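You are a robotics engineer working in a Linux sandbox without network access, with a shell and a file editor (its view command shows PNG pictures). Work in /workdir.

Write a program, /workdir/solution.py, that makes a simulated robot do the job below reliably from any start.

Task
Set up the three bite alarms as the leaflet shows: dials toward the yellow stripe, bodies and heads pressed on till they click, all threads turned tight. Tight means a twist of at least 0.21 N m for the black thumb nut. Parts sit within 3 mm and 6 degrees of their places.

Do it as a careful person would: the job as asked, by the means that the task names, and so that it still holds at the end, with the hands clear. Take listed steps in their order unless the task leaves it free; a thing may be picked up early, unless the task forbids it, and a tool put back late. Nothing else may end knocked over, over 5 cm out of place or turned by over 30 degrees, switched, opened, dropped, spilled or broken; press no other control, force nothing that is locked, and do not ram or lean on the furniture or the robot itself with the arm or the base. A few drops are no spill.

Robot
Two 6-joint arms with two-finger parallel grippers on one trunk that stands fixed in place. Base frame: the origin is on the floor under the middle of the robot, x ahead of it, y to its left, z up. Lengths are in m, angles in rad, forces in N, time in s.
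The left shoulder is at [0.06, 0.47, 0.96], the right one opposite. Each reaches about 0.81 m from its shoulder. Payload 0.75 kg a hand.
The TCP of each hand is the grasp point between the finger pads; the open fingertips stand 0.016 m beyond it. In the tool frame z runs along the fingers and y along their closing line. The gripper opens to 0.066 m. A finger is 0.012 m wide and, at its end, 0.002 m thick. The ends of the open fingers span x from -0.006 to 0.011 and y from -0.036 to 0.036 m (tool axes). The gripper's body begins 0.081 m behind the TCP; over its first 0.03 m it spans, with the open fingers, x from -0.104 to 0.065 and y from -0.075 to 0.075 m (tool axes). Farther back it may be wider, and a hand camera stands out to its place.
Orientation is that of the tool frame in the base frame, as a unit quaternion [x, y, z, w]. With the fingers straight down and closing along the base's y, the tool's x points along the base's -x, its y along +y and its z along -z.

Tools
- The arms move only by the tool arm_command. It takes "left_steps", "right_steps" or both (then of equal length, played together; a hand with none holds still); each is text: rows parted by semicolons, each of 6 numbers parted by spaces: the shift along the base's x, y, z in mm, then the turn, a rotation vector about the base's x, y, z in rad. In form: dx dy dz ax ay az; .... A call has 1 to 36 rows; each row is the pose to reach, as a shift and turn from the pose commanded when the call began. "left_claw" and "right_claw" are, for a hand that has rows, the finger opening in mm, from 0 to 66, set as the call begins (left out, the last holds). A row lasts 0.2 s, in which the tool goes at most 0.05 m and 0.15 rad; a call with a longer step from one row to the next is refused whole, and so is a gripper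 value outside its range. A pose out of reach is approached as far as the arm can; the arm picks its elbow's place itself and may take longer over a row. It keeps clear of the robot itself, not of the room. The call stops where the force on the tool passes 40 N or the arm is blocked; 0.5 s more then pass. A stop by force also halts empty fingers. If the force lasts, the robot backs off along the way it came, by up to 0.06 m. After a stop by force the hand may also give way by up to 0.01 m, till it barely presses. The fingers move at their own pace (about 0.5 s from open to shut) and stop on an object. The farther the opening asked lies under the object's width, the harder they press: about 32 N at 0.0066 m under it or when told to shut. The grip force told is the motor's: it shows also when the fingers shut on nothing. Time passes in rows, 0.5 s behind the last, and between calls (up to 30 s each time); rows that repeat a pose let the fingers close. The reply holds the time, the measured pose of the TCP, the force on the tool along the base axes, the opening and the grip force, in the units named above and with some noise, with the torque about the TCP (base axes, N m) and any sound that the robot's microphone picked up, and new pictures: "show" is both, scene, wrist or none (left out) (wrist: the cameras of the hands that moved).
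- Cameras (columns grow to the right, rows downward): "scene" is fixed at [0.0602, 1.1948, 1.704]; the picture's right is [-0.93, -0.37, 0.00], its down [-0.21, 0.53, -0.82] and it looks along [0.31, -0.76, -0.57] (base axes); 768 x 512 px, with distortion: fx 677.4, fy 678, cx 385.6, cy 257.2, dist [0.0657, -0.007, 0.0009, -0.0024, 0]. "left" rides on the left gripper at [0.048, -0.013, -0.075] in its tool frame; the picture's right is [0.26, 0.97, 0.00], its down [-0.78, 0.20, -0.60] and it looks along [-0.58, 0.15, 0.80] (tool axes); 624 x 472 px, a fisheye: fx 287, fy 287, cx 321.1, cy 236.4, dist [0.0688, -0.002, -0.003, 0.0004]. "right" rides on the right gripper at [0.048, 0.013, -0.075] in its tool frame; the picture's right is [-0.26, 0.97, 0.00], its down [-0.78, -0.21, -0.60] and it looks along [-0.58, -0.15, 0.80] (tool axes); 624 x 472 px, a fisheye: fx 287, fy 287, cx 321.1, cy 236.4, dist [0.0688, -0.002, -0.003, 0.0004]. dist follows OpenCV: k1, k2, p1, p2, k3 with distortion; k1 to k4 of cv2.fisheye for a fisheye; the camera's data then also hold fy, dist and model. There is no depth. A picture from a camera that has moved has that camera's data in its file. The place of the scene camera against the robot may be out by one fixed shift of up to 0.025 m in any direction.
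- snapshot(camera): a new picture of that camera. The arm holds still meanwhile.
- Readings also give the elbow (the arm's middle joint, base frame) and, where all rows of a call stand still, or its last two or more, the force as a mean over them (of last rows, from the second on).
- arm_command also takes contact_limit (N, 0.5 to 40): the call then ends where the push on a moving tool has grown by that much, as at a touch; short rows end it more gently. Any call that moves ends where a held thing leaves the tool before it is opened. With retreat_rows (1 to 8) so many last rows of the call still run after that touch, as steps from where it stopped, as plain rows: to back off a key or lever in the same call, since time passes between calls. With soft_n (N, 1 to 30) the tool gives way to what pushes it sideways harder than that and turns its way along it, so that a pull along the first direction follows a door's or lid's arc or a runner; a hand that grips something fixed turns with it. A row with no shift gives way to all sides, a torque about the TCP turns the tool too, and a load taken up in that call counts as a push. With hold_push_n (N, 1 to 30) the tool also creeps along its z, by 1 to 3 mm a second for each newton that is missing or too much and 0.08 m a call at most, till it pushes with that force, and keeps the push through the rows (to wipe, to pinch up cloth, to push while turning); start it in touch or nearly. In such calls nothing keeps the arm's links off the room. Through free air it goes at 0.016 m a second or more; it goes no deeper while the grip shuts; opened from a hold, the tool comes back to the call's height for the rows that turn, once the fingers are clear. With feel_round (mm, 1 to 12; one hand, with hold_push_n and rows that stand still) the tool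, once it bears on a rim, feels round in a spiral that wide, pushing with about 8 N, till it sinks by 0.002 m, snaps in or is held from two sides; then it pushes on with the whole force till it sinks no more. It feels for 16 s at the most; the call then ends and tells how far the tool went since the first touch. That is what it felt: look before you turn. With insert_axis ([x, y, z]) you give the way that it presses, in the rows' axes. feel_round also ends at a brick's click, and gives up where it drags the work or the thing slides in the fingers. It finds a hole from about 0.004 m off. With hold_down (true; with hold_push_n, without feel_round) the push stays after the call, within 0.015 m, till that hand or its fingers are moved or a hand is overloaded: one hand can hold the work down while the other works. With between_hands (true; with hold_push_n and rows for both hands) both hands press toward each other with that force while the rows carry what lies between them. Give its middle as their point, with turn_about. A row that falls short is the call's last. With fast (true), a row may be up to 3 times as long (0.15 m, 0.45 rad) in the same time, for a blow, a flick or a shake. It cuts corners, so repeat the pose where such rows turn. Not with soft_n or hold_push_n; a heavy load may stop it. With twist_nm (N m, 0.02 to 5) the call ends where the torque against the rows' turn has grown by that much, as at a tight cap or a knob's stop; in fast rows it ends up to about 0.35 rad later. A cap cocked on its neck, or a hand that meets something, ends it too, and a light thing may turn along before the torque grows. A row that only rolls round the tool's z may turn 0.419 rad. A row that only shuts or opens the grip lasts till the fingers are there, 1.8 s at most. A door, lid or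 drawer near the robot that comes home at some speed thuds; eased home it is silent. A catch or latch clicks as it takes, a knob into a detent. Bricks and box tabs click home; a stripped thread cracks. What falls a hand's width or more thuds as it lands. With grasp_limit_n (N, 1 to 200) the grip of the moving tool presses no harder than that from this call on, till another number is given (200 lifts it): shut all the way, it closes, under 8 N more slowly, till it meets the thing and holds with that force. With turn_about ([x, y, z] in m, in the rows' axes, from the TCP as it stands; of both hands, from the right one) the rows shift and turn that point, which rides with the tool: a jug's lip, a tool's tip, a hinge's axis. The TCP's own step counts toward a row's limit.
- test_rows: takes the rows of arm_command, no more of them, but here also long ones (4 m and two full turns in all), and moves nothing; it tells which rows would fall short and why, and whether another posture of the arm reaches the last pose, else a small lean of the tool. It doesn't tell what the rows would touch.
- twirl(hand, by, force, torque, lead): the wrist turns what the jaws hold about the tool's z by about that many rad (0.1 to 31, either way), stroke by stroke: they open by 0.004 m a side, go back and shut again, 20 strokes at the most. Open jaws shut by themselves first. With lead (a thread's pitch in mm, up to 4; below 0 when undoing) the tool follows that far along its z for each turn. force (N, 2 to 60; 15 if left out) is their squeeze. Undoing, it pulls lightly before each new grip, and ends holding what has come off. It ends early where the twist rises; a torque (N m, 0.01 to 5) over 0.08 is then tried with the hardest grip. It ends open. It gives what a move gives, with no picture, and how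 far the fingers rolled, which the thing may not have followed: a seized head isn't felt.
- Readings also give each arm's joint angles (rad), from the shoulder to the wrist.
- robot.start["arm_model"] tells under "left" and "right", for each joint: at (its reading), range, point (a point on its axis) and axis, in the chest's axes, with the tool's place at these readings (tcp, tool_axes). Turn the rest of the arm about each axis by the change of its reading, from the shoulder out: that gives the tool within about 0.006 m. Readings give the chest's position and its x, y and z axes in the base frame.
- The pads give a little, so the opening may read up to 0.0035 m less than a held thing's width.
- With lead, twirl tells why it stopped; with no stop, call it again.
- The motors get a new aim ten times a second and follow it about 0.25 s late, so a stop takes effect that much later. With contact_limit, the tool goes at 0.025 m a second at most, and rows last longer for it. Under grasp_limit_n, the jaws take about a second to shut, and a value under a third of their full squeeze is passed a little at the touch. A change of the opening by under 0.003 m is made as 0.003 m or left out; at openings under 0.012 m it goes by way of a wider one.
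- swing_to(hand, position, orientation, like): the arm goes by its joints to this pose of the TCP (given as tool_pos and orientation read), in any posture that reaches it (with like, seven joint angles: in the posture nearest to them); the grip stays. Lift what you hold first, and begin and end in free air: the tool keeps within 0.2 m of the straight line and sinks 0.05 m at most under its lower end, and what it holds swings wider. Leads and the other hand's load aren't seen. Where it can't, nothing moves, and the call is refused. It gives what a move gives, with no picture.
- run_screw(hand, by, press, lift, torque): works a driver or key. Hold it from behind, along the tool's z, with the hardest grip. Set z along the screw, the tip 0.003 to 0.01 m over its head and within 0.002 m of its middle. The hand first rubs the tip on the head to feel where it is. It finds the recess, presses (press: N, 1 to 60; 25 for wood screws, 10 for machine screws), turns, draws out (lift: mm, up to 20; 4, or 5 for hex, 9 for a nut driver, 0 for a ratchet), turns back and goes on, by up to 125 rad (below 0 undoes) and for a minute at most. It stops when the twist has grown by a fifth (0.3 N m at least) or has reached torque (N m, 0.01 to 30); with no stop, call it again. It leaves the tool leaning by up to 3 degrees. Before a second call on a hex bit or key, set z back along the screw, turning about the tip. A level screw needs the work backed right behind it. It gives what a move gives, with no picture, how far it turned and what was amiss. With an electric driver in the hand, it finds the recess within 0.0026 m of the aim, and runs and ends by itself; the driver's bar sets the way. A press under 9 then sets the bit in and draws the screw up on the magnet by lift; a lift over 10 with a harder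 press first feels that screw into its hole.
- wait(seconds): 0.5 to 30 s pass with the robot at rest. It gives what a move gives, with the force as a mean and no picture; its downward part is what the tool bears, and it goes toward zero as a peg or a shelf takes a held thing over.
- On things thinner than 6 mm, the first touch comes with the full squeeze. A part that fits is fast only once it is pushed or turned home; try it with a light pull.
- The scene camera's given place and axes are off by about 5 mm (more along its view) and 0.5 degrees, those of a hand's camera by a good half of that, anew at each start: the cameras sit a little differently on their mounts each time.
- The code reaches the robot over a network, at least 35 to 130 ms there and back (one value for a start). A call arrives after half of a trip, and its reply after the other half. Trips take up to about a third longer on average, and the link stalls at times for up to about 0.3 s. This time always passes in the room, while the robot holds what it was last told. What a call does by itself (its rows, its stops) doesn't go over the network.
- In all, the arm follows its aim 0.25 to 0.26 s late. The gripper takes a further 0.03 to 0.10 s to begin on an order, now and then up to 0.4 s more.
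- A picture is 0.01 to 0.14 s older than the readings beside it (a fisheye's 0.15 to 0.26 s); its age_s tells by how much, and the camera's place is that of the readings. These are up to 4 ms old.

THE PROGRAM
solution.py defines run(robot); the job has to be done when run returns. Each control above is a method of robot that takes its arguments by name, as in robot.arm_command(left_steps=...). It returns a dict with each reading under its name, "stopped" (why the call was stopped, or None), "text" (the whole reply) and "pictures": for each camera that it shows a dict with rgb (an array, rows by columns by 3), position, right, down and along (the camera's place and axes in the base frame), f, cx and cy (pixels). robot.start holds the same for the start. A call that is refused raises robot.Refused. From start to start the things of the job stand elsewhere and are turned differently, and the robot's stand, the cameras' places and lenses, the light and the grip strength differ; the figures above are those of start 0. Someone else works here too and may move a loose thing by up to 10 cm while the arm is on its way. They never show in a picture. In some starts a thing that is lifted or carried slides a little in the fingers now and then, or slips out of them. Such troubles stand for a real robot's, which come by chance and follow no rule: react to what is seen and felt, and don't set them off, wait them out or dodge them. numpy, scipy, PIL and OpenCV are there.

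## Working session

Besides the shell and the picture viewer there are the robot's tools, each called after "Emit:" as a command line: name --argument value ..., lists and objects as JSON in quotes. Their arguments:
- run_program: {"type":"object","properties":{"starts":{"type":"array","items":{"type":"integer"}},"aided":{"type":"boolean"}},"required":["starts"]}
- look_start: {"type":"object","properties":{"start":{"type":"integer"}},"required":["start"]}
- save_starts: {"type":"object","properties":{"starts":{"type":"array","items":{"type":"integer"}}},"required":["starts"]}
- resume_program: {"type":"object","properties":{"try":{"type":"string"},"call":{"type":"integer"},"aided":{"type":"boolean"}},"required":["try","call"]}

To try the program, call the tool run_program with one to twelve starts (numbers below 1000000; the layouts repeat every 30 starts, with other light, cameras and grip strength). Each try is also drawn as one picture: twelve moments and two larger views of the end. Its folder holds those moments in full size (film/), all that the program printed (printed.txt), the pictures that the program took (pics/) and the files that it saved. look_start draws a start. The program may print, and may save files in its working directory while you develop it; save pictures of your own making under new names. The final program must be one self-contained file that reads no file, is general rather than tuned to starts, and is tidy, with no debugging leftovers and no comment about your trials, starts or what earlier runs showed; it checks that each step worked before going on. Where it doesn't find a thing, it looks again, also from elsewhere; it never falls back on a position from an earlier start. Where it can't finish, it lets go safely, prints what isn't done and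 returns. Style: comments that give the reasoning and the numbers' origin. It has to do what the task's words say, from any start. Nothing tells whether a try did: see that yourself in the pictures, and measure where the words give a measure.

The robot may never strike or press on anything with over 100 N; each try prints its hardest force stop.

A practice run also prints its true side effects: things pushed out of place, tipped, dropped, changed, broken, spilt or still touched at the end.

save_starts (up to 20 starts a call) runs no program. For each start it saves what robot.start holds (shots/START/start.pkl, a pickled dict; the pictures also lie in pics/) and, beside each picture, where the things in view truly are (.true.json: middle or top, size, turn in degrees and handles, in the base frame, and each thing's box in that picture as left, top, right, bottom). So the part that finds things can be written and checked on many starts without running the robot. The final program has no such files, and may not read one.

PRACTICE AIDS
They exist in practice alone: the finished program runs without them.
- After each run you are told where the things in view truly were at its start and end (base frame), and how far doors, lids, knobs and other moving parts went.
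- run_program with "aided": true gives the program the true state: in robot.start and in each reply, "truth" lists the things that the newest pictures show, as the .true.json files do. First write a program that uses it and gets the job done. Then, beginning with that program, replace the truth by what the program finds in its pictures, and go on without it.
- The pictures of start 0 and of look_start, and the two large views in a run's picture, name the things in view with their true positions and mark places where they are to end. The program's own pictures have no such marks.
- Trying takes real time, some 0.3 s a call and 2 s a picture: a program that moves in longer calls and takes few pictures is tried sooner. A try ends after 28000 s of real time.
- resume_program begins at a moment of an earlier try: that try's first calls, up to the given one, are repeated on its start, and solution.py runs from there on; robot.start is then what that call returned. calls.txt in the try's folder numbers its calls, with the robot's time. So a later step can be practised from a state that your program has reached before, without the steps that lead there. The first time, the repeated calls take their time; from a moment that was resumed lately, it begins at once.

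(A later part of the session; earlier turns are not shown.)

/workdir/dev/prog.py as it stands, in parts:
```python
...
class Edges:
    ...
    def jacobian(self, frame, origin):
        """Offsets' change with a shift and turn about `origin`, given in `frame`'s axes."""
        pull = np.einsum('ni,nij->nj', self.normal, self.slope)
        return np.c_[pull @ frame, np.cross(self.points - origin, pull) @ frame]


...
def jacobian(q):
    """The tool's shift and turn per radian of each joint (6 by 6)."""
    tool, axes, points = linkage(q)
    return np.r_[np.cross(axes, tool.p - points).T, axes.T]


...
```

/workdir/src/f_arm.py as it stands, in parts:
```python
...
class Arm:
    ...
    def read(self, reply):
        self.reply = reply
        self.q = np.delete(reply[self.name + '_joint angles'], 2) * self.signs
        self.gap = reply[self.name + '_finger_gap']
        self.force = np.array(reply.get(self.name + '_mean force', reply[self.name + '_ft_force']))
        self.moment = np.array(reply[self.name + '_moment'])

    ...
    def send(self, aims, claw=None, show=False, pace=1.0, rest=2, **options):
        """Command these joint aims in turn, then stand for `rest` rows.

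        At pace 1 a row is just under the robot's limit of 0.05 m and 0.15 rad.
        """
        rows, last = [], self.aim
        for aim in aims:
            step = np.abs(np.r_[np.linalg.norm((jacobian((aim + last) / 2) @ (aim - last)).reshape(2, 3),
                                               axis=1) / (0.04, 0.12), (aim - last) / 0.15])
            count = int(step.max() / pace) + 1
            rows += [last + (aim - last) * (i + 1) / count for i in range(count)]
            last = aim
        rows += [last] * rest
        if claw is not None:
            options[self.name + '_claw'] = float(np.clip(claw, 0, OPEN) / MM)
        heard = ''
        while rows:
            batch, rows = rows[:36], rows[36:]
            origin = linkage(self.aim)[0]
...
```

```bash
cd /workdir && cat src/i_planning.py src/j_skills.py dev/harness.py dev/x1.py dev/dry.py dev/view.py dev/build.py dev/fakesim.py
```

```text
# ---------------------------------------------------------------------------
# Planning: which hand takes a thing how, and by which way it travels
# ---------------------------------------------------------------------------

PINCH = np.array([3, 0, 10]) * MM   # where the fingertips bear, in the tool frame


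class Grasp:
    """The tool's pose in a thing's frame, and the thing's width between the fingers."""

    def __init__(self, height, width, heading, tilt):
        self.pose = Pose(height * MM * EZ, pointing(tilt * DEG, heading * DEG)) @ Pose(-PINCH)
        self.width, self.tilt, self.height, self.heading = width * MM, tilt, height, heading
        self.opening = min(self.width + 0.022, OPEN)


def grasps(heights, widths):
    """Grasps at these heights (mm), with the width (mm) for each heading (degrees)."""
    return [Grasp(height, width, heading, tilt) for height in heights
            for heading, width in widths.items() for tilt in range(10, 71, 5)]


def shortfall(value, good):
    return max(0.0, 1 - value / good) ** 2


class Space:
    """The free room for an arm's hand, as the things stand now."""

    def __init__(self, room, arm, without=()):
        self.arm = arm
        things = [thing for thing in room.things + [room.block]
                  if thing.pose and not thing.held and thing not in without]
        self.points = np.vstack([thing.pose @ thing.shape.cloud for thing in things] + [[9, 9, 9]])

    def clearance(self, tool, gap, load=None):
        """Distance of the hand from the things; with a load, also of that and from the table."""
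        near = self.points[np.linalg.norm(self.points - tool @ (0, 0, -0.08), axis=1) < 0.28]
        shape = hand(round(gap / MM))
        # The fingertips may come right down to the table.
        least = (tool @ shape.cloud[shape.cloud[:, 2] < 0])[:, 2].min()
        if len(near):
            least = min(least, shape.distance(tool.inv @ near))
        if load:
            pose = tool @ self.arm.grip
            least = min(least, (pose @ load.shape.cloud)[:, 2].min(),
                        load.shape.distance(pose.inv @ self.points))
        return least

    def strain(self, tool):
        """A cost for holding this pose: high near a straight elbow or wrist, endless beyond."""
        q = self.arm.joints(tool)
        # Nearer to straight than this, the robot's own solver falls short of the rows.
        if q is None or q[2] - CRANK < 0.3 or q[4] < 0.3:
            return np.inf
        return 6 * shortfall(q[2] - CRANK, 0.8) + 3 * shortfall(q[4], 0.8) + 0.1 * q[3] ** 2 + 0.02 * q[5] ** 4

    def cost(self, pose, grasp, rise):
        """What it costs to take or leave a thing at `pose`, with a straight way `rise` above it."""
        tool = pose @ grasp.pose
        cost = max(self.strain(tool), self.strain(tool + rise * EZ))
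        for where in (tool, backed(tool), tool + rise * EZ):
            if cost < np.inf:
                clearance = self.clearance(where, grasp.opening)
                cost += 2 * shortfall(clearance, 0.02) if clearance > 0.004 else np.inf
        return cost if self.strain(backed(tool)) < np.inf else np.inf

    def route(self, goal, gap):
        """Joint angles to pass on the way to the angles `goal`, 15 mm clear of everything."""
        arm = self.arm
        ends = [arm.tool, arm.tool_at(goal)]
        leeway = [self.clearance(end, gap, arm.load) for end in ends]

        @functools.lru_cache(None)
        def margin(a, b):
            """By how much the straight joint move keeps its distance; near the ends less will do."""
            a, b = np.array(a), np.array(b)
            count = int(np.abs(b - a).max() / 0.04) + 2
            tools = [arm.tool_at(q) for q in np.linspace(a, b, count)]
            return min(self.clearance(tool, gap, arm.load) - min(
                0.015, *(room - 0.002 + 0.15 * np.linalg.norm(tool.p - end.p)
                         for room, end in zip(leeway, ends))) for tool in tools)

        def detours(end, q):
            inward = unit((arm.shoulder - end.p) * (1, 1, 0))
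            for up, back in ((0.04, 0), (0.02, 0.05), (0.08, 0.03), (0.03, 0.12), (0.14, 0.08),
                             (0.12, 0.2), (0.22, 0.15)):
                if self.strain(end + (up * EZ + back * inward)) < np.inf:
                    yield tuple(arm.joints(end + (up * EZ + back * inward)))
            yield tuple(q)

        routes = sorted(([tuple(arm.q), a, b, tuple(goal)] for a in detours(ends[0], arm.q)
                         for b in detours(ends[1], goal)),
                        key=lambda route: np.linalg.norm(np.diff(route, axis=0), axis=1).sum())
        for route in routes:
            if all(margin(*leg) >= 0 for leg in ((route[0:2]), route[2:4], route[1:3])):
                return [np.array(b) for a, b in zip(route, route[1:]) if a != b]
        raise Trouble('no free way')


def backed(tool):
    """Where the open hand stands before a grasp and after letting go: 45 mm back along its fingers."""
    return tool @ Pose(-0.045 * EZ)


def options(room, thing, pose, rise, arms=None):
    """(cost, arm, grasp) for each way to hold the thing at this pose, the cheapest first."""
    found = []
    for arm in arms or room.arms:
        space = Space(room, arm, [thing])
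        found += [(space.cost(pose, grasp, rise), arm, grasp) for grasp in thing.grasps]
    return sorted((option for option in found if option[0] < np.inf), key=lambda option: option[0])


def plan(room, thing, places, rise):
    """The next carry toward one of `places`: (cost, arm, grasp, place, whether that is the last).

    No hand reaches both the far parts and all of the stand, and a grasp steep enough to get
    between other parts is too steep for the stand.  The thing is then put down on the way.
    """
    takes = options(room, thing, thing.pose, thing.lift)
    leaves = sorted(((cost, arm, grasp, place) for place in places
                     for cost, arm, grasp in options(room, thing, place, rise)), key=lambda o: o[0])
    # Placing needs the better posture, so it counts twice.
    plans = [(first + 2 * last, arm, grasp, place, True) for first, arm, grasp in takes
             for last, other, same, place in leaves if other is arm and same is grasp]
    if takes and leaves and min([p[0] for p in plans] + [np.inf]) > takes[0][0] + 2 * leaves[0][0] + 3:
        spaces = {arm: Space(room, arm, [thing]) for arm in room.arms}
        for spot in free_spots(spaces[room.arms[0]], thing):
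            first, arm, grasp = min(((cost + spaces[arm].cost(spot, grasp, 0.03), arm, grasp)
                                     for cost, arm, grasp in varied(takes)), key=lambda o: o[0])
            last = min(2 * cost + spaces[arm].cost(spot, grasp, 0.03)
                       for cost, arm, grasp, _ in varied(leaves))
            plans.append((first + last + 3, arm, grasp, spot, False))
    best = min(plans, key=lambda p: p[0], default=[np.inf])
    if best[0] == np.inf:
        raise Trouble('no way to take the %s to its place' % thing.name)
    return best


def varied(found):
    """The cheapest two options of each arm and heading."""
    kinds = {}
    for option in found:
        kinds.setdefault((option[1], option[2].heading), []).append(option)
    return [option for same in list(kinds.values())[:4] for option in same[:2]]


def free_spots(space, thing):
    """Poses on the table between the arms, with room for a hand around them."""
    for x, y in itertools.product((0.33, 0.38, 0.43, 0.48), np.arange(-0.2, 0.25, 0.05)):
        if np.linalg.norm(space.points[:, :2] - (x, y), axis=1).min() > thing.shape.radius / 2 + 0.03:
            for yaw in (-25, 0, 25):
                yield upright(x, y, 0, yaw * DEG)
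# ---------------------------------------------------------------------------
# Handling: looking round, taking, carrying and putting down
# ---------------------------------------------------------------------------

# Where an arm looks from: x and y (toward its own side) of the TCP, its height, and the tilt.
# Together the pictures cover all that the arm can reach, and each spot from two sides.
VIEWS = ((0.40, 0.05, 0.22, 12), (0.42, 0.24, 0.21, 10), (0.33, 0.20, 0.20, 0), (0.42, 0.44, 0.21, 10),
         (0.54, 0.34, 0.21, 12), (0.31, 0.42, 0.20, 0), (0.53, 0.17, 0.23, 28), (0.55, 0.52, 0.22, 12))
REST = (0.30, 0.52, 0.28, 10)


class Hands:
    def __init__(self, robot):
        self.room = Room(robot)
        self.arms = self.room.arms
        for arm in self.arms:
            arm.swing(self.posture(arm, REST))
        self.busy = None   # the arm that is away from its rest

    @staticmethod
    def posture(arm, view):
        x, y, z, tilt = view
        return joints_for(Pose(np.array([x, arm.side * y, z]) - arm.shoulder, pointing(tilt * DEG)))

    def travel(self, arm, q, gap=None, **options):
        """Take the arm to the joint angles q, clear of the things, with the other one at rest."""
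        if self.busy not in (None, arm):
            self.park(self.busy)
        self.busy = arm
        gap = arm.gap if gap is None or arm.load else gap
        arm.follow(Space(self.room, arm).route(q, max(gap, arm.gap)),
                   claw=None if arm.load else gap, **options)

    def park(self, arm):
        self.travel(arm, self.posture(arm, REST), rest=0)
        self.busy = None

    def survey(self):
        """Look from place after place until everything has been found."""
        room = self.room
        for views in (VIEWS[:4], VIEWS[4:]):
            for arm in sorted(self.arms, key=lambda arm: arm is not self.busy):
                for view in views:
                    if any(not thing.pose for thing in room.things):
                        self.travel(arm, self.posture(arm, view), OPEN, show=True)
                        room.see(arm, [t for t in room.things if not t.pose or t.state == 'missed'])
        room.place_block()

    def steer(self, arm, goal, point, within, tries=5):
        """Move and look until a point of the tool frame is within (mm along x, y, z; degrees) of
        where it would be with the tool at `goal()`.  Returns whether it got there."""
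        for attempt in range(tries + 1):
            off = (goal() @ Pose(point)) - (arm.tool @ Pose(point))
            if (np.abs(np.r_[off[:3] / MM, np.linalg.norm(off[3:]) / DEG]) < within).all():
                return True
            if attempt < tries:
                arm.go(goal(), show=True)
                self.room.see(arm)
        return False

    def take(self, arm, thing, grasp):
        room = self.room

        def goal():
            return thing.pose @ grasp.pose

        self.travel(arm, arm.joints(backed(goal())), OPEN, show=True)
        room.see(arm, [thing])
        if thing.state != 'seen':
            raise Trouble('the %s is not where it was' % thing.name)
        arm.go(goal(), claw=grasp.opening, show=True)
        room.see(arm)
        self.steer(arm, goal, PINCH, (1.5, 2.5, 2, 2.5), 3)
        arm.set_claw(0, 5)
        # The pads give, so the opening reads up to 3.5 mm under the width.
        if not -0.005 < arm.gap - grasp.width < 0.002:
            arm.set_claw(grasp.opening)
            arm.go(backed(arm.tool))
            raise Trouble('the fingers missed the %s' % thing.name)
        # The fingers centre the thing and square it up to their pads.
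        slip = (arm.tool.inv @ thing.pose @ grasp.pose) - Pose()
        arm.grip = (Pose() + slip * (1, 0, 1, 0, 1, 0)) @ grasp.pose.inv
        arm.load, arm.grip_cov, thing.held = thing, spread(2, 3), True
        arm.go(arm.tool + thing.lift * EZ, show=True)
        room.see(arm)

    def let_go(self, arm, width):
        thing = arm.load
        thing.pose, thing.held, arm.load = arm.tool @ arm.grip, False, None
        self.room.belief.assume(thing, spread(2, 2))
        arm.set_claw(width + 0.016)
        arm.go(backed(arm.tool), show=True)
        self.room.see(arm)
"""Dev wrapper: counts calls, logs every call and every look, saves checkpoints."""
import pickle, copy, time, io, sys, traceback, os
import numpy as np
import prog
from prog import *
np.set_printoptions(suppress=True,linewidth=200,precision=1)
class Link:
    Refused=Exception
    def __init__(s,robot,n=0): s.r,s.n,s.start,s.calls=robot,n,robot.start,[];s.Refused=getattr(robot,'Refused',Exception)
    def __getattr__(s,name):
        if name.startswith('__'): raise AttributeError(name)
        def call(**k):
            r=getattr(s.r,name)(**k);s.n+=1
            s.calls.append(dict(n=s.n,name=name,k=k,r={a:b for a,b in r.items() if a!='pictures'}));s.last=r
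            if r['stopped']: note('STOP',r['stopped'][:150])
            if 'reach' in r['text']: note('REACH',r['text'][-200:])
            return r
        return call
    def __reduce__(s): return (type(None),())
LINK=None;LOOKS=[];NOTES=[]
def note(*a):
    t='%3d '%LINK.n+' '.join(str(x) for x in a);NOTES.append(t)
    with open('notes.txt','a') as f: f.write(t+'\n')
prog.note=note
def mm(v): return np.r_[v[:3]*1000,np.degrees(v[3:])].round(1)
_see=Room.see
def see(room,arm,*a,**k):
    s=_see(room,arm,*a,**k)
    LOOKS.append(dict(n=LINK.n,arm=arm.name,eye=arm.eye,tool=arm.tool,mount=arm.mount,gap=arm.gap,balance=arm.balance,q=arm.q,errors=arm.errors.copy(),
        load=room.things.index(arm.load) if arm.load else None,grip=arm.grip,block=room.block.pose,
        things=[(t.name,t.pose,t.held,t.state,t.match) for t in room.things]))
    return s
Room.see=see
def checkpoint(job,name):
    keep=[a.reply for a in job.arms]
    for a in job.arms: a.reply={k:v for k,v in a.reply.items() if k!='pictures'}
    pickle.dump((LINK.n,job),open('cp_%03d_%s.pkl'%(LINK.n,name.replace(' ','_')),'wb'))
    for a,r in zip(job.arms,keep): a.reply=r
def begin(robot,cp=None):
    global LINK
    LINK=Link(robot)
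    if not cp: return LINK,None
    LINK.n,job=pickle.load(open(cp,'rb'))
    job.room.robot=LINK
    for a in job.arms: a.robot=LINK
    fresh=Room.__new__(Room)
    _m=Room.mount_camera;Room.mount_camera=lambda *a:None
    class R: start=pickle.load(open('/workdir/shots/0/start.pkl','rb'))
    fresh.__init__(R);Room.mount_camera=_m
    for a,b in zip(job.room.things+[job.room.block],fresh.things+[fresh.block]):
        for k,v in vars(b).items():
            if k in('shape','grasps') or not hasattr(a,k): setattr(a,k,v)
    return LINK,job
def end():
    pickle.dump(dict(looks=LOOKS,calls=LINK.calls),open('log.pkl','wb'))
def main(robot,body,cp=None):
    link,job=begin(robot,cp)
    try: body(link,job)
    except Exception: note(traceback.format_exc());print(traceback.format_exc()[-600:])
    end()
import sys;sys.path.insert(0,'/workdir/dev')
from harness import *
import harness
def rel(arm,site): 
    P=site().inv@arm.tool@arm.grip
    return mm(P-Pose())
def rep(tag,arm,site): note(tag,rel(arm,site),'F',arm.force,'m%.2f'%arm.load.match,arm.load.state,'grip',mm(arm.grip-G.pose.inv),'CLICK' if 'click' in arm.heard else '')
def body(link,job):
    global G
    H=Hands(link);room=H.room;H.survey();checkpoint(H,'survey')
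    note([(t.name,None) for t in room.things if not t.pose])
    P=lambda:room.plate.pose
    for y in (-70,70):
        post=[p for p in room.posts if p.pose.p[2]<.007][0]
        sites=[upright(0,y*MM,.008,k*np.pi/2) for k in range(4)]
        while 1:
            places=[P()@s for s in sites]
            cost,arm,G,place,last=plan(room,post,places,.04);note('plan',arm.name,G.heading,G.tilt,G.height,cost,place.p*1000,last)
            H.take(arm,post,G);note('took',arm.gap,mm(arm.grip-G.pose.inv),post.match)
            site=(lambda:P()@sites[places.index(place)]) if last else (lambda:place)
            at=lambda h:(site()+h*EZ)@arm.grip.inv
            depth=.032 if last else 0
            H.travel(arm,arm.joints(at(depth+.015)),show=True);room.see(arm);rep('over',arm,site)
            for k in range(4):
                arm.grip_cov=arm.grip_cov+spread(.2,.3);arm.go(at(depth+.005),show=True);room.see(arm);rep('steer',arm,site)
                if np.abs(rel(arm,site)[:2]).max()<.8: break
            if last:
                checkpoint(H,'hover')
                for h in (depth-.006,depth-.016,0,-.005):
                    arm.grip_cov=arm.grip_cov+spread(1,2);arm.go(at(h),show=True,rest=3);room.see(arm);rep('down%.0f'%(h*1000),arm,site)
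                    if rel(arm,site)[2]>h*1000+8: break
            else:
                arm.go(at(-.003),show=True,rest=3);room.see(arm);rep('down',arm,site)
            H.let_go(arm,G.width);note('left',mm(site().inv@post.pose-Pose()),post.state,post.match)
            if last: break
    H.park(arm)
def run(robot): main(robot,body)
"""Dry run of solution.py on a kinematic stand-in with a perfect eye: python dev/dry.py START"""
import sys,os,runpy,time
exec(open('/workdir/dev/fakesim.py').read())
n=int(sys.argv[1]);true=layout(n);os.makedirs('/tmp/dry',exist_ok=True);os.chdir('/tmp/dry');os.system('rm -f /tmp/dry/*')
def mount(room,arm,data): arm.balance=np.ones(3,np.float32);arm.mount=Pose()
Room.mount_camera=mount
def see(room,arm,search=(),**k):
    for a,b in zip(room.things,true.things):
        if not a.pose: a.pose=b.pose
        a.state,a.match='seen',.8
Room.see=see
class Fake:
    Refused=ValueError
    start=pickle.load(open(f'/workdir/shots/{n}/start.pkl','rb'))
    def __init__(s): s.r=dict(s.start,text='');s.cmd={};s.A={h:Arm(s,h) for h in('left','right')}
    def put(s,h):
        A=s.A[h];q=joints_for(s.cmd[h]);assert q is not None
        q=q-A.lead(q,np.sign(q-A.lead(q,0)-A.q)*(np.abs(q-A.lead(q,0)-A.q)>.005));A.q=q
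        s.r=dict(s.r);s.r[h+'_joint angles']=np.insert(q*A.signs,2,0);s.r['clock']+=1;return s.r
    def swing_to(s,hand,position,orientation,like):
        s.cmd[hand]=Pose(np.array(position)-s.A[hand].shoulder-TABLE*EZ,Rotation.from_quat(orientation).as_matrix());return s.put(hand)
    def arm_command(s,**k):
        h='left' if 'left_steps' in k else 'right';R=np.array([list(map(float,x.split())) for x in k[h+'_steps'].split(';')])*([1e-3]*3+[1]*3)
        P=[s.cmd[h]]+[s.cmd[h]+x for x in R];D=np.array([b-a for a,b in zip(P,P[1:])])
        assert len(R)<=36 and np.linalg.norm(D[:,:3],axis=1).max()<.05 and np.linalg.norm(D[:,3:],axis=1).max()<.15
        s.cmd[h]=P[-1];s.r['clock']+=.2*len(R)
        if h+'_claw' in k:
            w=sys._getframe();g=None
            while w and g is None: g=w.f_locals.get('grasp');w=w.f_back
            s.r[h+'_finger_gap']=k[h+'_claw']*MM or (g.width-.001 if g else 0)
        return s.put(h)
F=Fake();t0=time.time();runpy.run_path('/workdir/solution.py')['run'](F);print('dry: %.0fs cpu, %.0fs robot'%(time.time()-t0,F.r['clock']))
"""view.py RUN n[:crop] ... : overlays of logged looks; crop = f (full), l (load), or thing index"""
import sys,pickle,json,glob;sys.path.insert(0,'/workdir/dev')
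from prog import *
exec(open('/workdir/dev/viz.py').read())
from PIL import Image
def picdata(f):
    d=json.load(open(f[:-4]+'.json'));d['rgb']=np.array(Image.open(f).convert('RGB'));return d
def shapes():
    class R: start=start(0)
    m=Room.mount_camera;Room.mount_camera=lambda *a:None;r=Room(R);Room.mount_camera=m;return r
def picfile(run,n,arm):
    return f'{run}/pics/%03d_{arm}.png'%(n+OFF.get(run,0))
OFF={}
if __name__=='__main__':
    run=glob.glob(f'/workdir/runs/{sys.argv[1]}*')[0];L={l['n']:l for l in pickle.load(open(run+'/log.pkl','rb'))['looks']};R=shapes();ims=[]
    if not glob.glob(picfile(run,max(L),'*')): OFF[run]=max(int(f.split('/')[-1][:3]) for f in glob.glob(run+'/pics/*t.png'))-max(L)
    for a in sys.argv[2:]:
        n,_,crop=a.partition(':');l=L[min(L,key=lambda k:abs(k-int(n)))];pic=Picture(picdata(picfile(run,l['n'],l['arm'])),l['balance'])
        items=[Item(t.shape,p) for t,(_,p,held,_,_) in zip(R.things,l['things']) if p and not held]
        if l['load'] is not None: items.insert(0,Item(R.things[l['load']].shape,l['mount'].inv@l['grip'],None,True))
        items.append(Item(fingers(round(l['gap']/MM)),l['mount'].inv,None,True,False))
        if l['block']: items.append(Item(R.block.shape,l['block'],measured=False))
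        if crop[:1]=='r': items=[];crop=crop[1:]
        k=dict(s=1,crop=(0,0,624,472)) if not crop else dict(s=2,crop=(156,100,468,336)) if crop=='c' else dict(s=2,crop=(156,20,468,256)) if crop=='b' else dict(s=4,crop=tuple(int(v)+d for v,d in zip(crop.split(',')*2,(-78,-59,78,59))))
        ims.append(label(draw(pic,items,l['eye'],**k),'%d %s'%(l['n'],' '.join('%s%s%.0f'%(t[0][0]+t[0].split()[-1][:3],t[3][0],t[4]*100) for t in l['things'] if t[3] and t[1]))))
    sheet(ims,min(len(ims),2 if len(ims)==4 else 3))
import glob
def build():
    return '\n\n'.join(open(f).read() for f in sorted(glob.glob('/workdir/src/[a-z]_*.py')))
if __name__=='__main__': open('/workdir/dev/prog.py','w').write(build())
"""Planner test on true layouts, no robot."""
import sys,glob,json,pickle,time
sys.path.insert(0,'/workdir/dev')
from prog import *
import prog
def layout(n):
    T={}
    for f in glob.glob(f'/workdir/shots/{n}/pics/*.true.json'):
        for x in json.load(open(f))['things']: T[(x['name'],tuple(x['centre']))]=x
    class R: start=pickle.load(open(f'/workdir/shots/{n}/start.pkl','rb'))
    Room.mount_camera=lambda *a:None
    room=Room(R);T=list(T.values())
    dy=0.05*(n%30 in(13,15));room.plate.pose=upright(.59,.05+dy,0)
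    for t,y in zip(room.posts,(-.218,-.282)): t.pose=upright(.61,y+dy,.006)
    for t in room.things:
        if t.pose: continue
        c=[x for x in T if all(w in x['name'] for w in t.name.split())]
        if c: T.remove(c[0]);t.pose=upright(*c[0]['centre'][:2],0,(c[0]['yaw']+90)*DEG)
    room.place_block()
    return room
```

View /workdir/start0/pics/000_scene.png

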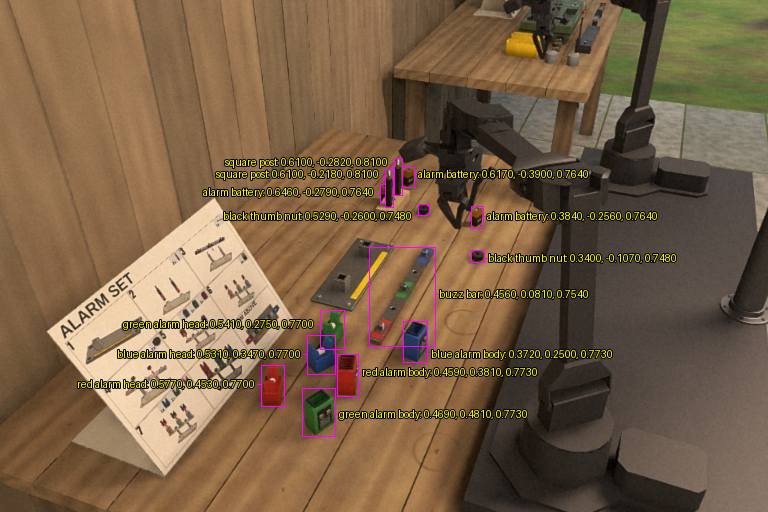

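```bash
cd /workdir && python - <<'E'
import re
s=open('src/f_arm.py').read()
old=s[s.index("            step = np.abs(np.r_[np.linalg.norm((jacobian((aim"):s.index("            rows += [last + (aim - last)")]
new='''            speeds = [np.linalg.norm((jacobian(q) @ (aim - last)).reshape(2, 3), axis=1) / (0.043, 0.13)
                      for q in np.linspace(last, aim, 5)]
            count = int(max(np.max(speeds), np.abs(aim - last).max() / 0.15) / pace) + 1
'''
s=s.replace(old,new)
open('src/f_arm.py','w').write(s)
E
python dev/build.py; python dev/dry.py 0; cat /tmp/dry/notes.txt | cut -c1-200
```

```text
dry: 4s cpu, 110s robot
  3 []
  3 plan right 0 60 85 2.003705846165111 [590. -20.   8.] True
  8 took 0.015 [-0.5  0.   0.1  0.  -0.1  0. ] 0.8
  9 over [-0.  -0.  46.9 -0.   0.  -0. ] F [0.4 0.2 0.6] m0.80 seen grip [-0.5  0.   0.1  0.  -0.1  0. ] 
 10 steer [ 0. -0. 37. -0. -0.  0.] F [0.4 0.2 0.6] m0.80 seen grip [-0.5  0.   0.1  0.  -0.1  0. ] 
 11 down26 [-0. -0. 26. -0.  0.  0.] F [0.4 0.2 0.6] m0.80 seen grip [-0.5  0.   0.1  0.  -0.1  0. ] 
 12 down16 [-0. -0. 16. -0.  0.  0.] F [0.4 0.2 0.6] m0.80 seen grip [-0.5  0.   0.1  0.  -0.1  0. ] 
 13 down0 [-0.  -0.  -0.1 -0.   0.   0. ] F [0.4 0.2 0.6] m0.80 seen grip [-0.5  0.   0.1  0.  -0.1  0. ] 
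 14 down-5 [-0. -0. -5. -0.  0. -0.] F [0.4 0.2 0.6] m0.80 seen grip [-0.5  0.   0.1  0.  -0.1  0. ] 
 16 left [-0. -0. -5. -0.  0. -0.] seen 0.8
 16 plan right 0 60 85 4.041313442378229 [380.  50.   0.] False
 20 took 0.015 [-0.3  0.  -0.   0.  -0.   0. ] 0.8
 21 over [ -3.3  -8.5 -13.8  -2.5   0.9   0.4] F [0.4 0.2 0.6] m0.80 seen grip [-0.3  0.  -0.   0.  -0.   0. ] 
 22 steer [ 0.5  1.3 10.4  0.4 -0.1 -0.1] F [0.4 0.2 0.6] m0.80 seen grip [-0.3  0.  -0.   0.  -0.   0. ] 
 23 steer [ 0.5  1.1  9.3  0.4 -0.1 -0.1] F [0.4 0.2 0.6] m0.80 seen grip [-0.3  0.  -0.   0.  -0.   0. ] 
 24 steer [ 0.4  0.8  8.5  0.3 -0.1 -0.1] F [0.4 0.2 0.6] m0.80 seen grip [-0.3  0.  -0.   0.  -0.   0. ] 
 25 steer [ 0.4  0.7  8.2  0.2 -0.1 -0.1] F [0.4 0.2 0.6] m0.80 seen grip [-0.3  0.  -0.   0.  -0.   0. ] 
 26 down [ 0.4  0.6 -0.1  0.2 -0.1 -0.1] F [0.4 0.2 0.6] m0.80 seen grip [-0.3  0.  -0.   0.  -0.   0. ] 
 28 left [ 0.4  0.6 -0.1  0.2 -0.1 -0.1] seen 0.8
 28 plan left 0 30 85 0.2017381260533549 [590. 120.   8.] True
 34 took 0.015 [3.3 0.  1.6 0.  0.3 0. ] 0.8
 35 over [ 2.6 -2.6 49.3 -0.5 -0.5 -0.2] F [ 0.2 -0.2 -0.3] m0.80 seen grip [3.3 0.  1.6 0.  0.3 0. ] 
 36 steer [ 0.9 -0.6 38.6 -0.1 -0.1  0. ] F [ 0.2 -0.2 -0.3] m0.80 seen grip [3.3 0.  1.6 0.  0.3 0. ] 
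 37 steer [ 0.7 -0.5 38.3 -0.1 -0.1  0. ] F [ 0.2 -0.2 -0.3] m0.80 seen grip [3.3 0.  1.6 0.  0.3 0. ] 
 38 down26 [ 0.7 -0.5 27.3 -0.1 -0.1  0. ] F [ 0.2 -0.2 -0.3] m0.80 seen grip [3.3 0.  1.6 0.  0.3 0. ] 
 39 down16 [ 0.7 -0.5 17.2 -0.1 -0.1  0. ] F [ 0.2 -0.2 -0.3] m0.80 seen grip [3.3 0.  1.6 0.  0.3 0. ] 
 40 down0 [ 0.7 -0.4  1.  -0.1 -0.1  0. ] F [ 0.2 -0.2 -0.3] m0.80 seen grip [3.3 0.  1.6 0.  0.3 0. ] 
 41 down-5 [ 0.6 -0.4 -4.1 -0.1 -0.1  0. ] F [ 0.2 -0.2 -0.3] m0.80 seen grip [3.3 0.  1.6 0.  0.3 0. ] 
 43 left [ 0.6 -0.4 -4.1 -0.1 -0.1  0. ] seen 0.8
```

Emit:
run_program --starts '[0]'

```text
start 0: the program ran to its end; ended at 60 s after 20 calls; force stops 0; side effects: none; picture: runs/009_start0/film.png
truly, at the start (base frame, m): square post middle [0.61, -0.218, 0.81], turned -90.0 degrees; square post middle [0.61, -0.282, 0.81], turned -90.0 degrees; buzz bar middle [0.456, 0.081, 0.754], turned -90.0 degrees; alarm battery middle [0.384, -0.256, 0.764], turned -110.0 degrees; alarm battery middle [0.646, -0.279, 0.764], turned -81.0 degrees; alarm battery middle [0.617, -0.39, 0.764], turned -111.0 degrees; black thumb nut middle [0.34, -0.107, 0.748], turned -102.0 degrees; black thumb nut middle [0.529, -0.26, 0.748], turned -106.0 degrees; red alarm body middle [0.459, 0.381, 0.773], turned -72.0 degrees; red alarm head middle [0.577, 0.453, 0.77], turned -70.0 degrees; green alarm body middle [0.469, 0.481, 0.773], turned -116.0 degrees; green alarm head middle [0.541, 0.275, 0.77], turned -89.0 degrees; blue alarm body middle [0.372, 0.25, 0.773], turned -97.0 degrees; blue alarm head middle [0.531, 0.347, 0.77], turned -122.0 degrees
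truly, at the end (base frame, m): square post middle [0.61, -0.218, 0.81], turned -90.0 degrees; square post middle [0.61, -0.282, 0.81], turned -90.0 degrees; buzz bar middle [0.456, 0.081, 0.754], turned -90.0 degrees; alarm battery middle [0.384, -0.256, 0.764], turned -110.0 degrees; alarm battery middle [0.646, -0.279, 0.764], turned -81.0 degrees; alarm battery middle [0.617, -0.39, 0.764], turned -111.0 degrees; black thumb nut middle [0.34, -0.107, 0.748], turned -102.0 degrees; black thumb nut middle [0.529, -0.26, 0.748], turned -106.0 degrees; red alarm body middle [0.459, 0.381, 0.773], turned -72.0 degrees; red alarm head middle [0.577, 0.453, 0.77], turned -70.0 degrees; green alarm body middle [0.469, 0.481, 0.773], turned -116.0 degrees; green alarm head middle [0.541, 0.275, 0.77], turned -89.0 degrees; blue alarm body middle [0.372, 0.25, 0.773], turned -97.0 degrees; blue alarm head middle [0.531, 0.347, 0.77], turned -122.0 degrees; leaflet middle [0.746, 0.458, 0.873], turned -91.0 degrees
;room=H.room;H.survey();checkpoint(H,'survey')
                              ~~~~~~~~^^
  File "/workdir/dev/prog.py", line 1370, in survey
    room.place_block()
    ~~~~~~~~~~~~~~~~^^
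  File "/workdir/dev/prog.py", line 1148, in place_block
    a, b = sorted(self.posts, key=lambda post: post.pose.p[1])
           ~~~~~~^^^^^^^^^^^^^^^^^^^^^^^^^^^^^^^^^^^^^^^^^^^^^
  File "/workdir/dev/prog.py", line 1148, in <lambda>
    a, b = sorted(self.posts, key=lambda post: post.pose.p[1])
                                               ^^^^^^^^^^^
AttributeError: 'NoneType' object has no attribute 'p'
```

```bash
cd /workdir && ls runs/009_start0 runs/009_start0/pics | head -60; cat runs/009_start0/notes.txt | head; python - <<'E'
import sys,pickle;sys.path.insert(0,'dev')
from prog import *
L=pickle.load(open('runs/009_start0/log.pkl','rb'))
for l in L['looks']: print(l['n'],l['arm'],[(t[0][:5],t[3] and t[3][0],round(t[4],2)) for t in l['things'] if t[1] and t[0][0] in 'pnb' and t[0][:2]!='bl'][:12],[t[0] for t in l['things'] if not t[1]])
E
cat dev/viz.py
```

```text
runs/009_start0:
calls.txt
film
film.png
log.pkl
notes.txt
pics
printed.txt
solution.py

runs/009_start0/pics:
000_left.json
000_left.png
000_right.json
000_right.png
000_scene.json
000_scene.png
003_left.json
003_left.png
005_left.json
005_left.png
007_left.json
007_left.png
008_left.json
008_left.png
011_right.json
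011_right.png
013_right.json
013_right.png
014_right.json
014_right.png
015_right.json
015_right.png
017_right.json
017_right.png
018_right.json
018_right.png
019_right.json
019_right.png
021_right.json
021_right.png
024_left.json
024_left.png
025_left.json
025_left.png
027_left.json
027_left.png
028_left.json
028_left.png
 20 Traceback (most recent call last):
  File "/workdir/dev/harness.py", line 58, in main
    try: body(link,job)
         ~~~~^^^^^^^^^^
  File "solution.py", line 10, in body
    H=Hands(link);room=H.room;H.survey();checkpoint(H,'survey')
                              ~~~~~~~~^^
  File "/workdir/dev/prog.py", line 1370, in survey
    room.place_block()
    ~~~~~~~~~~~~~~~~^^
3 left [('plate', 's', np.float64(0.71)), ('bar', 's', np.float64(0.67))] ['green body', 'red head', 'green head', 'blue head', 'post', 'post', 'battery', 'battery', 'battery', 'nut', 'nut']
4 left [('plate', 's', np.float64(0.85)), ('bar', 's', np.float64(0.64))] ['red head', 'blue head', 'post', 'post', 'battery', 'battery', 'battery', 'nut', 'nut']
5 left [('plate', 's', np.float64(0.82)), ('bar', 's', np.float64(0.71))] ['red head', 'post', 'post', 'battery', 'battery', 'battery', 'nut', 'nut']
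6 left [('plate', None, np.float64(0.82)), ('bar', 's', np.float64(0.65))] ['post', 'post', 'battery', 'battery', 'battery', 'nut', 'nut']
8 right [('plate', 's', np.float64(0.73)), ('bar', 's', np.float64(0.71)), ('nut', 's', np.float64(0.79))] ['post', 'post', 'battery', 'battery', 'battery', 'nut']
9 right [('plate', 's', np.float64(0.93)), ('bar', 's', np.float64(0.65)), ('batte', 's', np.float64(0.65)), ('nut', 's', np.float64(0.85))] ['post', 'post', 'battery', 'battery', 'nut']
10 right [('plate', None, np.float64(0.93)), ('bar', None, np.float64(0.65)), ('batte', 's', np.float64(0.49)), ('nut', 's', np.float64(0.88))] ['post', 'post', 'battery', 'battery', 'nut']
11 right [('plate', None, np.float64(0.93)), ('bar', None, np.float64(0.65)), ('batte', 's', np.float64(0.49)), ('batte', 's', np.float64(0.5)), ('nut', 's', np.float64(0.84))] ['post', 'post', 'battery', 'nut']
12 right [('plate', None, np.float64(0.93)), ('bar', None, np.float64(0.65)), ('batte', None, np.float64(0.49)), ('batte', 's', np.float64(0.65)), ('nut', 's', np.float64(0.63))] ['post', 'post', 'battery', 'nut']
13 right [('plate', None, np.float64(0.93)), ('bar', None, np.float64(0.65)), ('batte', None, np.float64(0.49)), ('batte', 's', np.float64(0.51)), ('nut', None, np.float64(0.63))] ['post', 'post', 'battery', 'nut']
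14 right [('plate', 's', np.float64(0.68)), ('bar', None, np.float64(0.65)), ('batte', None, np.float64(0.49)), ('batte', 's', np.float64(0.46)), ('nut', 's', np.float64(0.91))] ['post', 'post', 'battery', 'nut']
15 right [('plate', None, np.float64(0.68)), ('bar', None, np.float64(0.65)), ('batte', None, np.float64(0.49)), ('batte', 's', np.float64(0.44)), ('nut', 's', np.float64(0.57))] ['post', 'post', 'battery', 'nut']
17 left [('plate', 's', np.float64(0.63)), ('bar', None, np.float64(0.65)), ('batte', None, np.float64(0.49)), ('batte', None, np.float64(0.44)), ('nut', None, np.float64(0.57))] ['post', 'post', 'battery', 'nut']
18 left [('plate', None, np.float64(0.63)), ('bar', None, np.float64(0.65)), ('batte', None, np.float64(0.49)), ('batte', None, np.float64(0.44)), ('nut', None, np.float64(0.57))] ['post', 'post', 'battery', 'nut']
19 left [('plate', 's', np.float64(0.69)), ('bar', None, np.float64(0.65)), ('batte', None, np.float64(0.49)), ('batte', None, np.float64(0.44)), ('nut', None, np.float64(0.57))] ['post', 'post', 'battery', 'nut']
20 left [('plate', None, np.float64(0.69)), ('bar', None, np.float64(0.65)), ('batte', None, np.float64(0.49)), ('batte', None, np.float64(0.44)), ('nut', None, np.float64(0.57))] ['post', 'post', 'battery', 'nut']
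import pickle, json, os
from scipy.optimize import least_squares
np.set_printoptions(suppress=True,linewidth=200,precision=2)
def start(n): return pickle.load(open(f'/workdir/shots/{n}/start.pkl','rb'))
def save(path,rgb): cv2.imwrite(path,np.ascontiguousarray(np.clip(rgb,0,255).astype(np.uint8)[...,::-1]))
def campose(p):
    U,_,V=np.linalg.svd(np.array([p['right'],p['down'],p['along']],float).T); return Pose(p['position'],U@V)
def toolpose(r,h): return Pose(r[h+'_tool_pos'],Rotation.from_quat(r[h+'_orientation']).as_matrix())
def wb(p):
    a=p['rgb'].astype(float); r,g,b=a[...,0],a[...,1],a[...,2]
    m=(r>g)&(g>b)&((r-b)/(r+1)>0.25)&(r>70)
    return (WOOD/np.median(a[m],0)).astype(np.float32)
def mm(v): return np.r_[v[:3]*1000,np.degrees(v[3:])].round(2)
def draw(pic,items,eye,s=2,crop=None,size=None,gamma=0.8):
    E=[(it,Edges(pic,it,eye,items,4)) for it in items if it.measured]
    if crop=='auto' or isinstance(crop,int):
        px=np.vstack([e.pixels for k,(it,e) in enumerate(E) if e.count and (crop=='auto' or k==crop)]+[np.zeros((0,2))])
        if len(px)==0: px=np.array([[0,0],[600,470.]])
        c=(px.min(0)+px.max(0))/2; hw=max(np.ptp(px,axis=0).max()/2+14,30); x0,y0=c-hw; W=H=size or 400; s=W/(2*hw)
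    elif crop: x0,y0,x1,y1=crop; W,H=int((x1-x0)*s),int((y1-y0)*s)
    else: x0=y0=0; W,H=int(624*s),int(472*s)
    a=cv2.warpAffine(255*np.clip(pic.rgb/255,0,1)**gamma,np.array([[s,0,-x0*s],[0,s,-y0*s]],float),(W,H),flags=cv2.INTER_CUBIC)
    a=np.clip(a,0,255).astype(np.uint8)
    for it,e in E:
        if not e.count: continue
        o,w=e.nearest(np.zeros(e.count),1.0)
        for p,ww in zip(e.pixels,w):
            cv2.circle(a,tuple(((p-[x0,y0])*s*16).astype(int).tolist()),16,(0,255,255) if ww>0.35 else (255,0,255),-1,cv2.LINE_AA,4)
    return np.ascontiguousarray(a[::-1,::-1])
def label(a,t):
    cv2.putText(a,t,(3,13),0,0.42,(0,0,0),3);cv2.putText(a,t,(3,13),0,0.42,(255,255,255),1);return a
def sheet(ims,cols,path='/tmp/a.png'):
    ims=list(ims)
    while len(ims)%cols: ims.append(np.zeros_like(ims[0]))
    save(path,np.vstack([np.hstack(ims[i:i+cols]) for i in range(0,len(ims),cols)]))
def bundle(views,make,x0,sig,iters=6,width=1.5):
    """views: dict(pic, pose (thing in camera), others(items riding), cov); make(x,view)->Shape. Fits dims and poses."""
    x=np.array(x0,float);sig=np.broadcast_to(sig,len(x))
    for it in range(iters):
        H=np.diag(1/sig**2.);g=-(x-x0)/sig**2
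        cache={}
        for v in views:
            key=v.get('key')
            if key not in cache: cache[key]=[make(x,v)]+[make(x+1e-3*e,v) for e in np.eye(len(x))]
            S=cache[key]
            item=Item(S[0],v['pose'],v['cov'].copy(),True); items=[item]+v.get('others',[])
            fit(v['pic'],items,reach=v.get('reach',12) if it==0 else 5); v['pose']=item.pose; v['item']=item; v['items']=items
            e=Edges(v['pic'],item,Pose(),items,4)
            if not e.count or item.match<v.get('min',0.25): continue
            loc=item.pose.inv@e.points
            from scipy.spatial import cKDTree
            idx=cKDTree(S[0].points).query(loc)[1]
            pull=np.einsum('ni,nij->nj',e.normal,e.slope)@item.pose.R
            Jx=np.array([((s.points[cKDTree(s.points).query(loc)[1]]-S[0].points[idx])*pull).sum(1)/1e-3 for s in S[1:]]).T
            Jx[np.abs(Jx)>40]=0
            Jp=e.jacobian(np.eye(3),item.pose.p); o,w=e.nearest(np.zeros(e.count),width); w=w*e.weight
            A=Jp.T@(Jp*w[:,None])+np.linalg.inv(v['cov']);B=Jp.T@(Jx*w[:,None])
            H+=Jx.T@(Jx*w[:,None])-B.T@np.linalg.solve(A,B); g+=Jx.T@(w*o)-B.T@np.linalg.solve(A,Jp.T@(w*o))
        x=x+np.linalg.solve(H,g)
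    return x,np.sqrt(np.diag(np.linalg.inv(H)))
```

```bash
cd /workdir && cut -c1-130 runs/009_start0/calls.txt | head -30; cat dev/mont.py; python dev/mont.py /tmp/a.png 3 0.8 1 runs/009_start0/pics/{013,015,017,018,019,021}_right.png
```

```text
1 2.4 s swing_to
2 3.9 s swing_to
3 8.3 s arm_command
4 13.8 s arm_command
5 16.2 s arm_command
6 19.1 s arm_command
7 21.1 s arm_command
8 25.8 s arm_command
9 28.4 s arm_command
10 30.4 s arm_command
11 33.3 s arm_command
12 35.5 s arm_command
13 38.2 s arm_command
14 41.3 s arm_command
15 44.8 s arm_command
16 47.2 s arm_command
17 50.2 s arm_command
18 52.9 s arm_command
19 56.1 s arm_command
20 59.5 s arm_command
import sys
from PIL import Image
# mont.py out cols scale rot files...
out,cols,scale,rot=sys.argv[1],int(sys.argv[2]),float(sys.argv[3]),int(sys.argv[4])
ims=[Image.open(f).convert('RGB') for f in sys.argv[5:]]
ims=[i.rotate(rot) if rot else i for i in ims]
ims=[i.resize((int(i.width*scale),int(i.height*scale)),Image.LANCZOS) for i in ims]
w=max(i.width for i in ims);h=max(i.height for i in ims)
W=Image.new('RGB',(w*cols,h*((len(ims)+cols-1)//cols)))
for k,i in enumerate(ims): W.paste(i,((k%cols)*w,(k//cols)*h))
W.save(out)
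```

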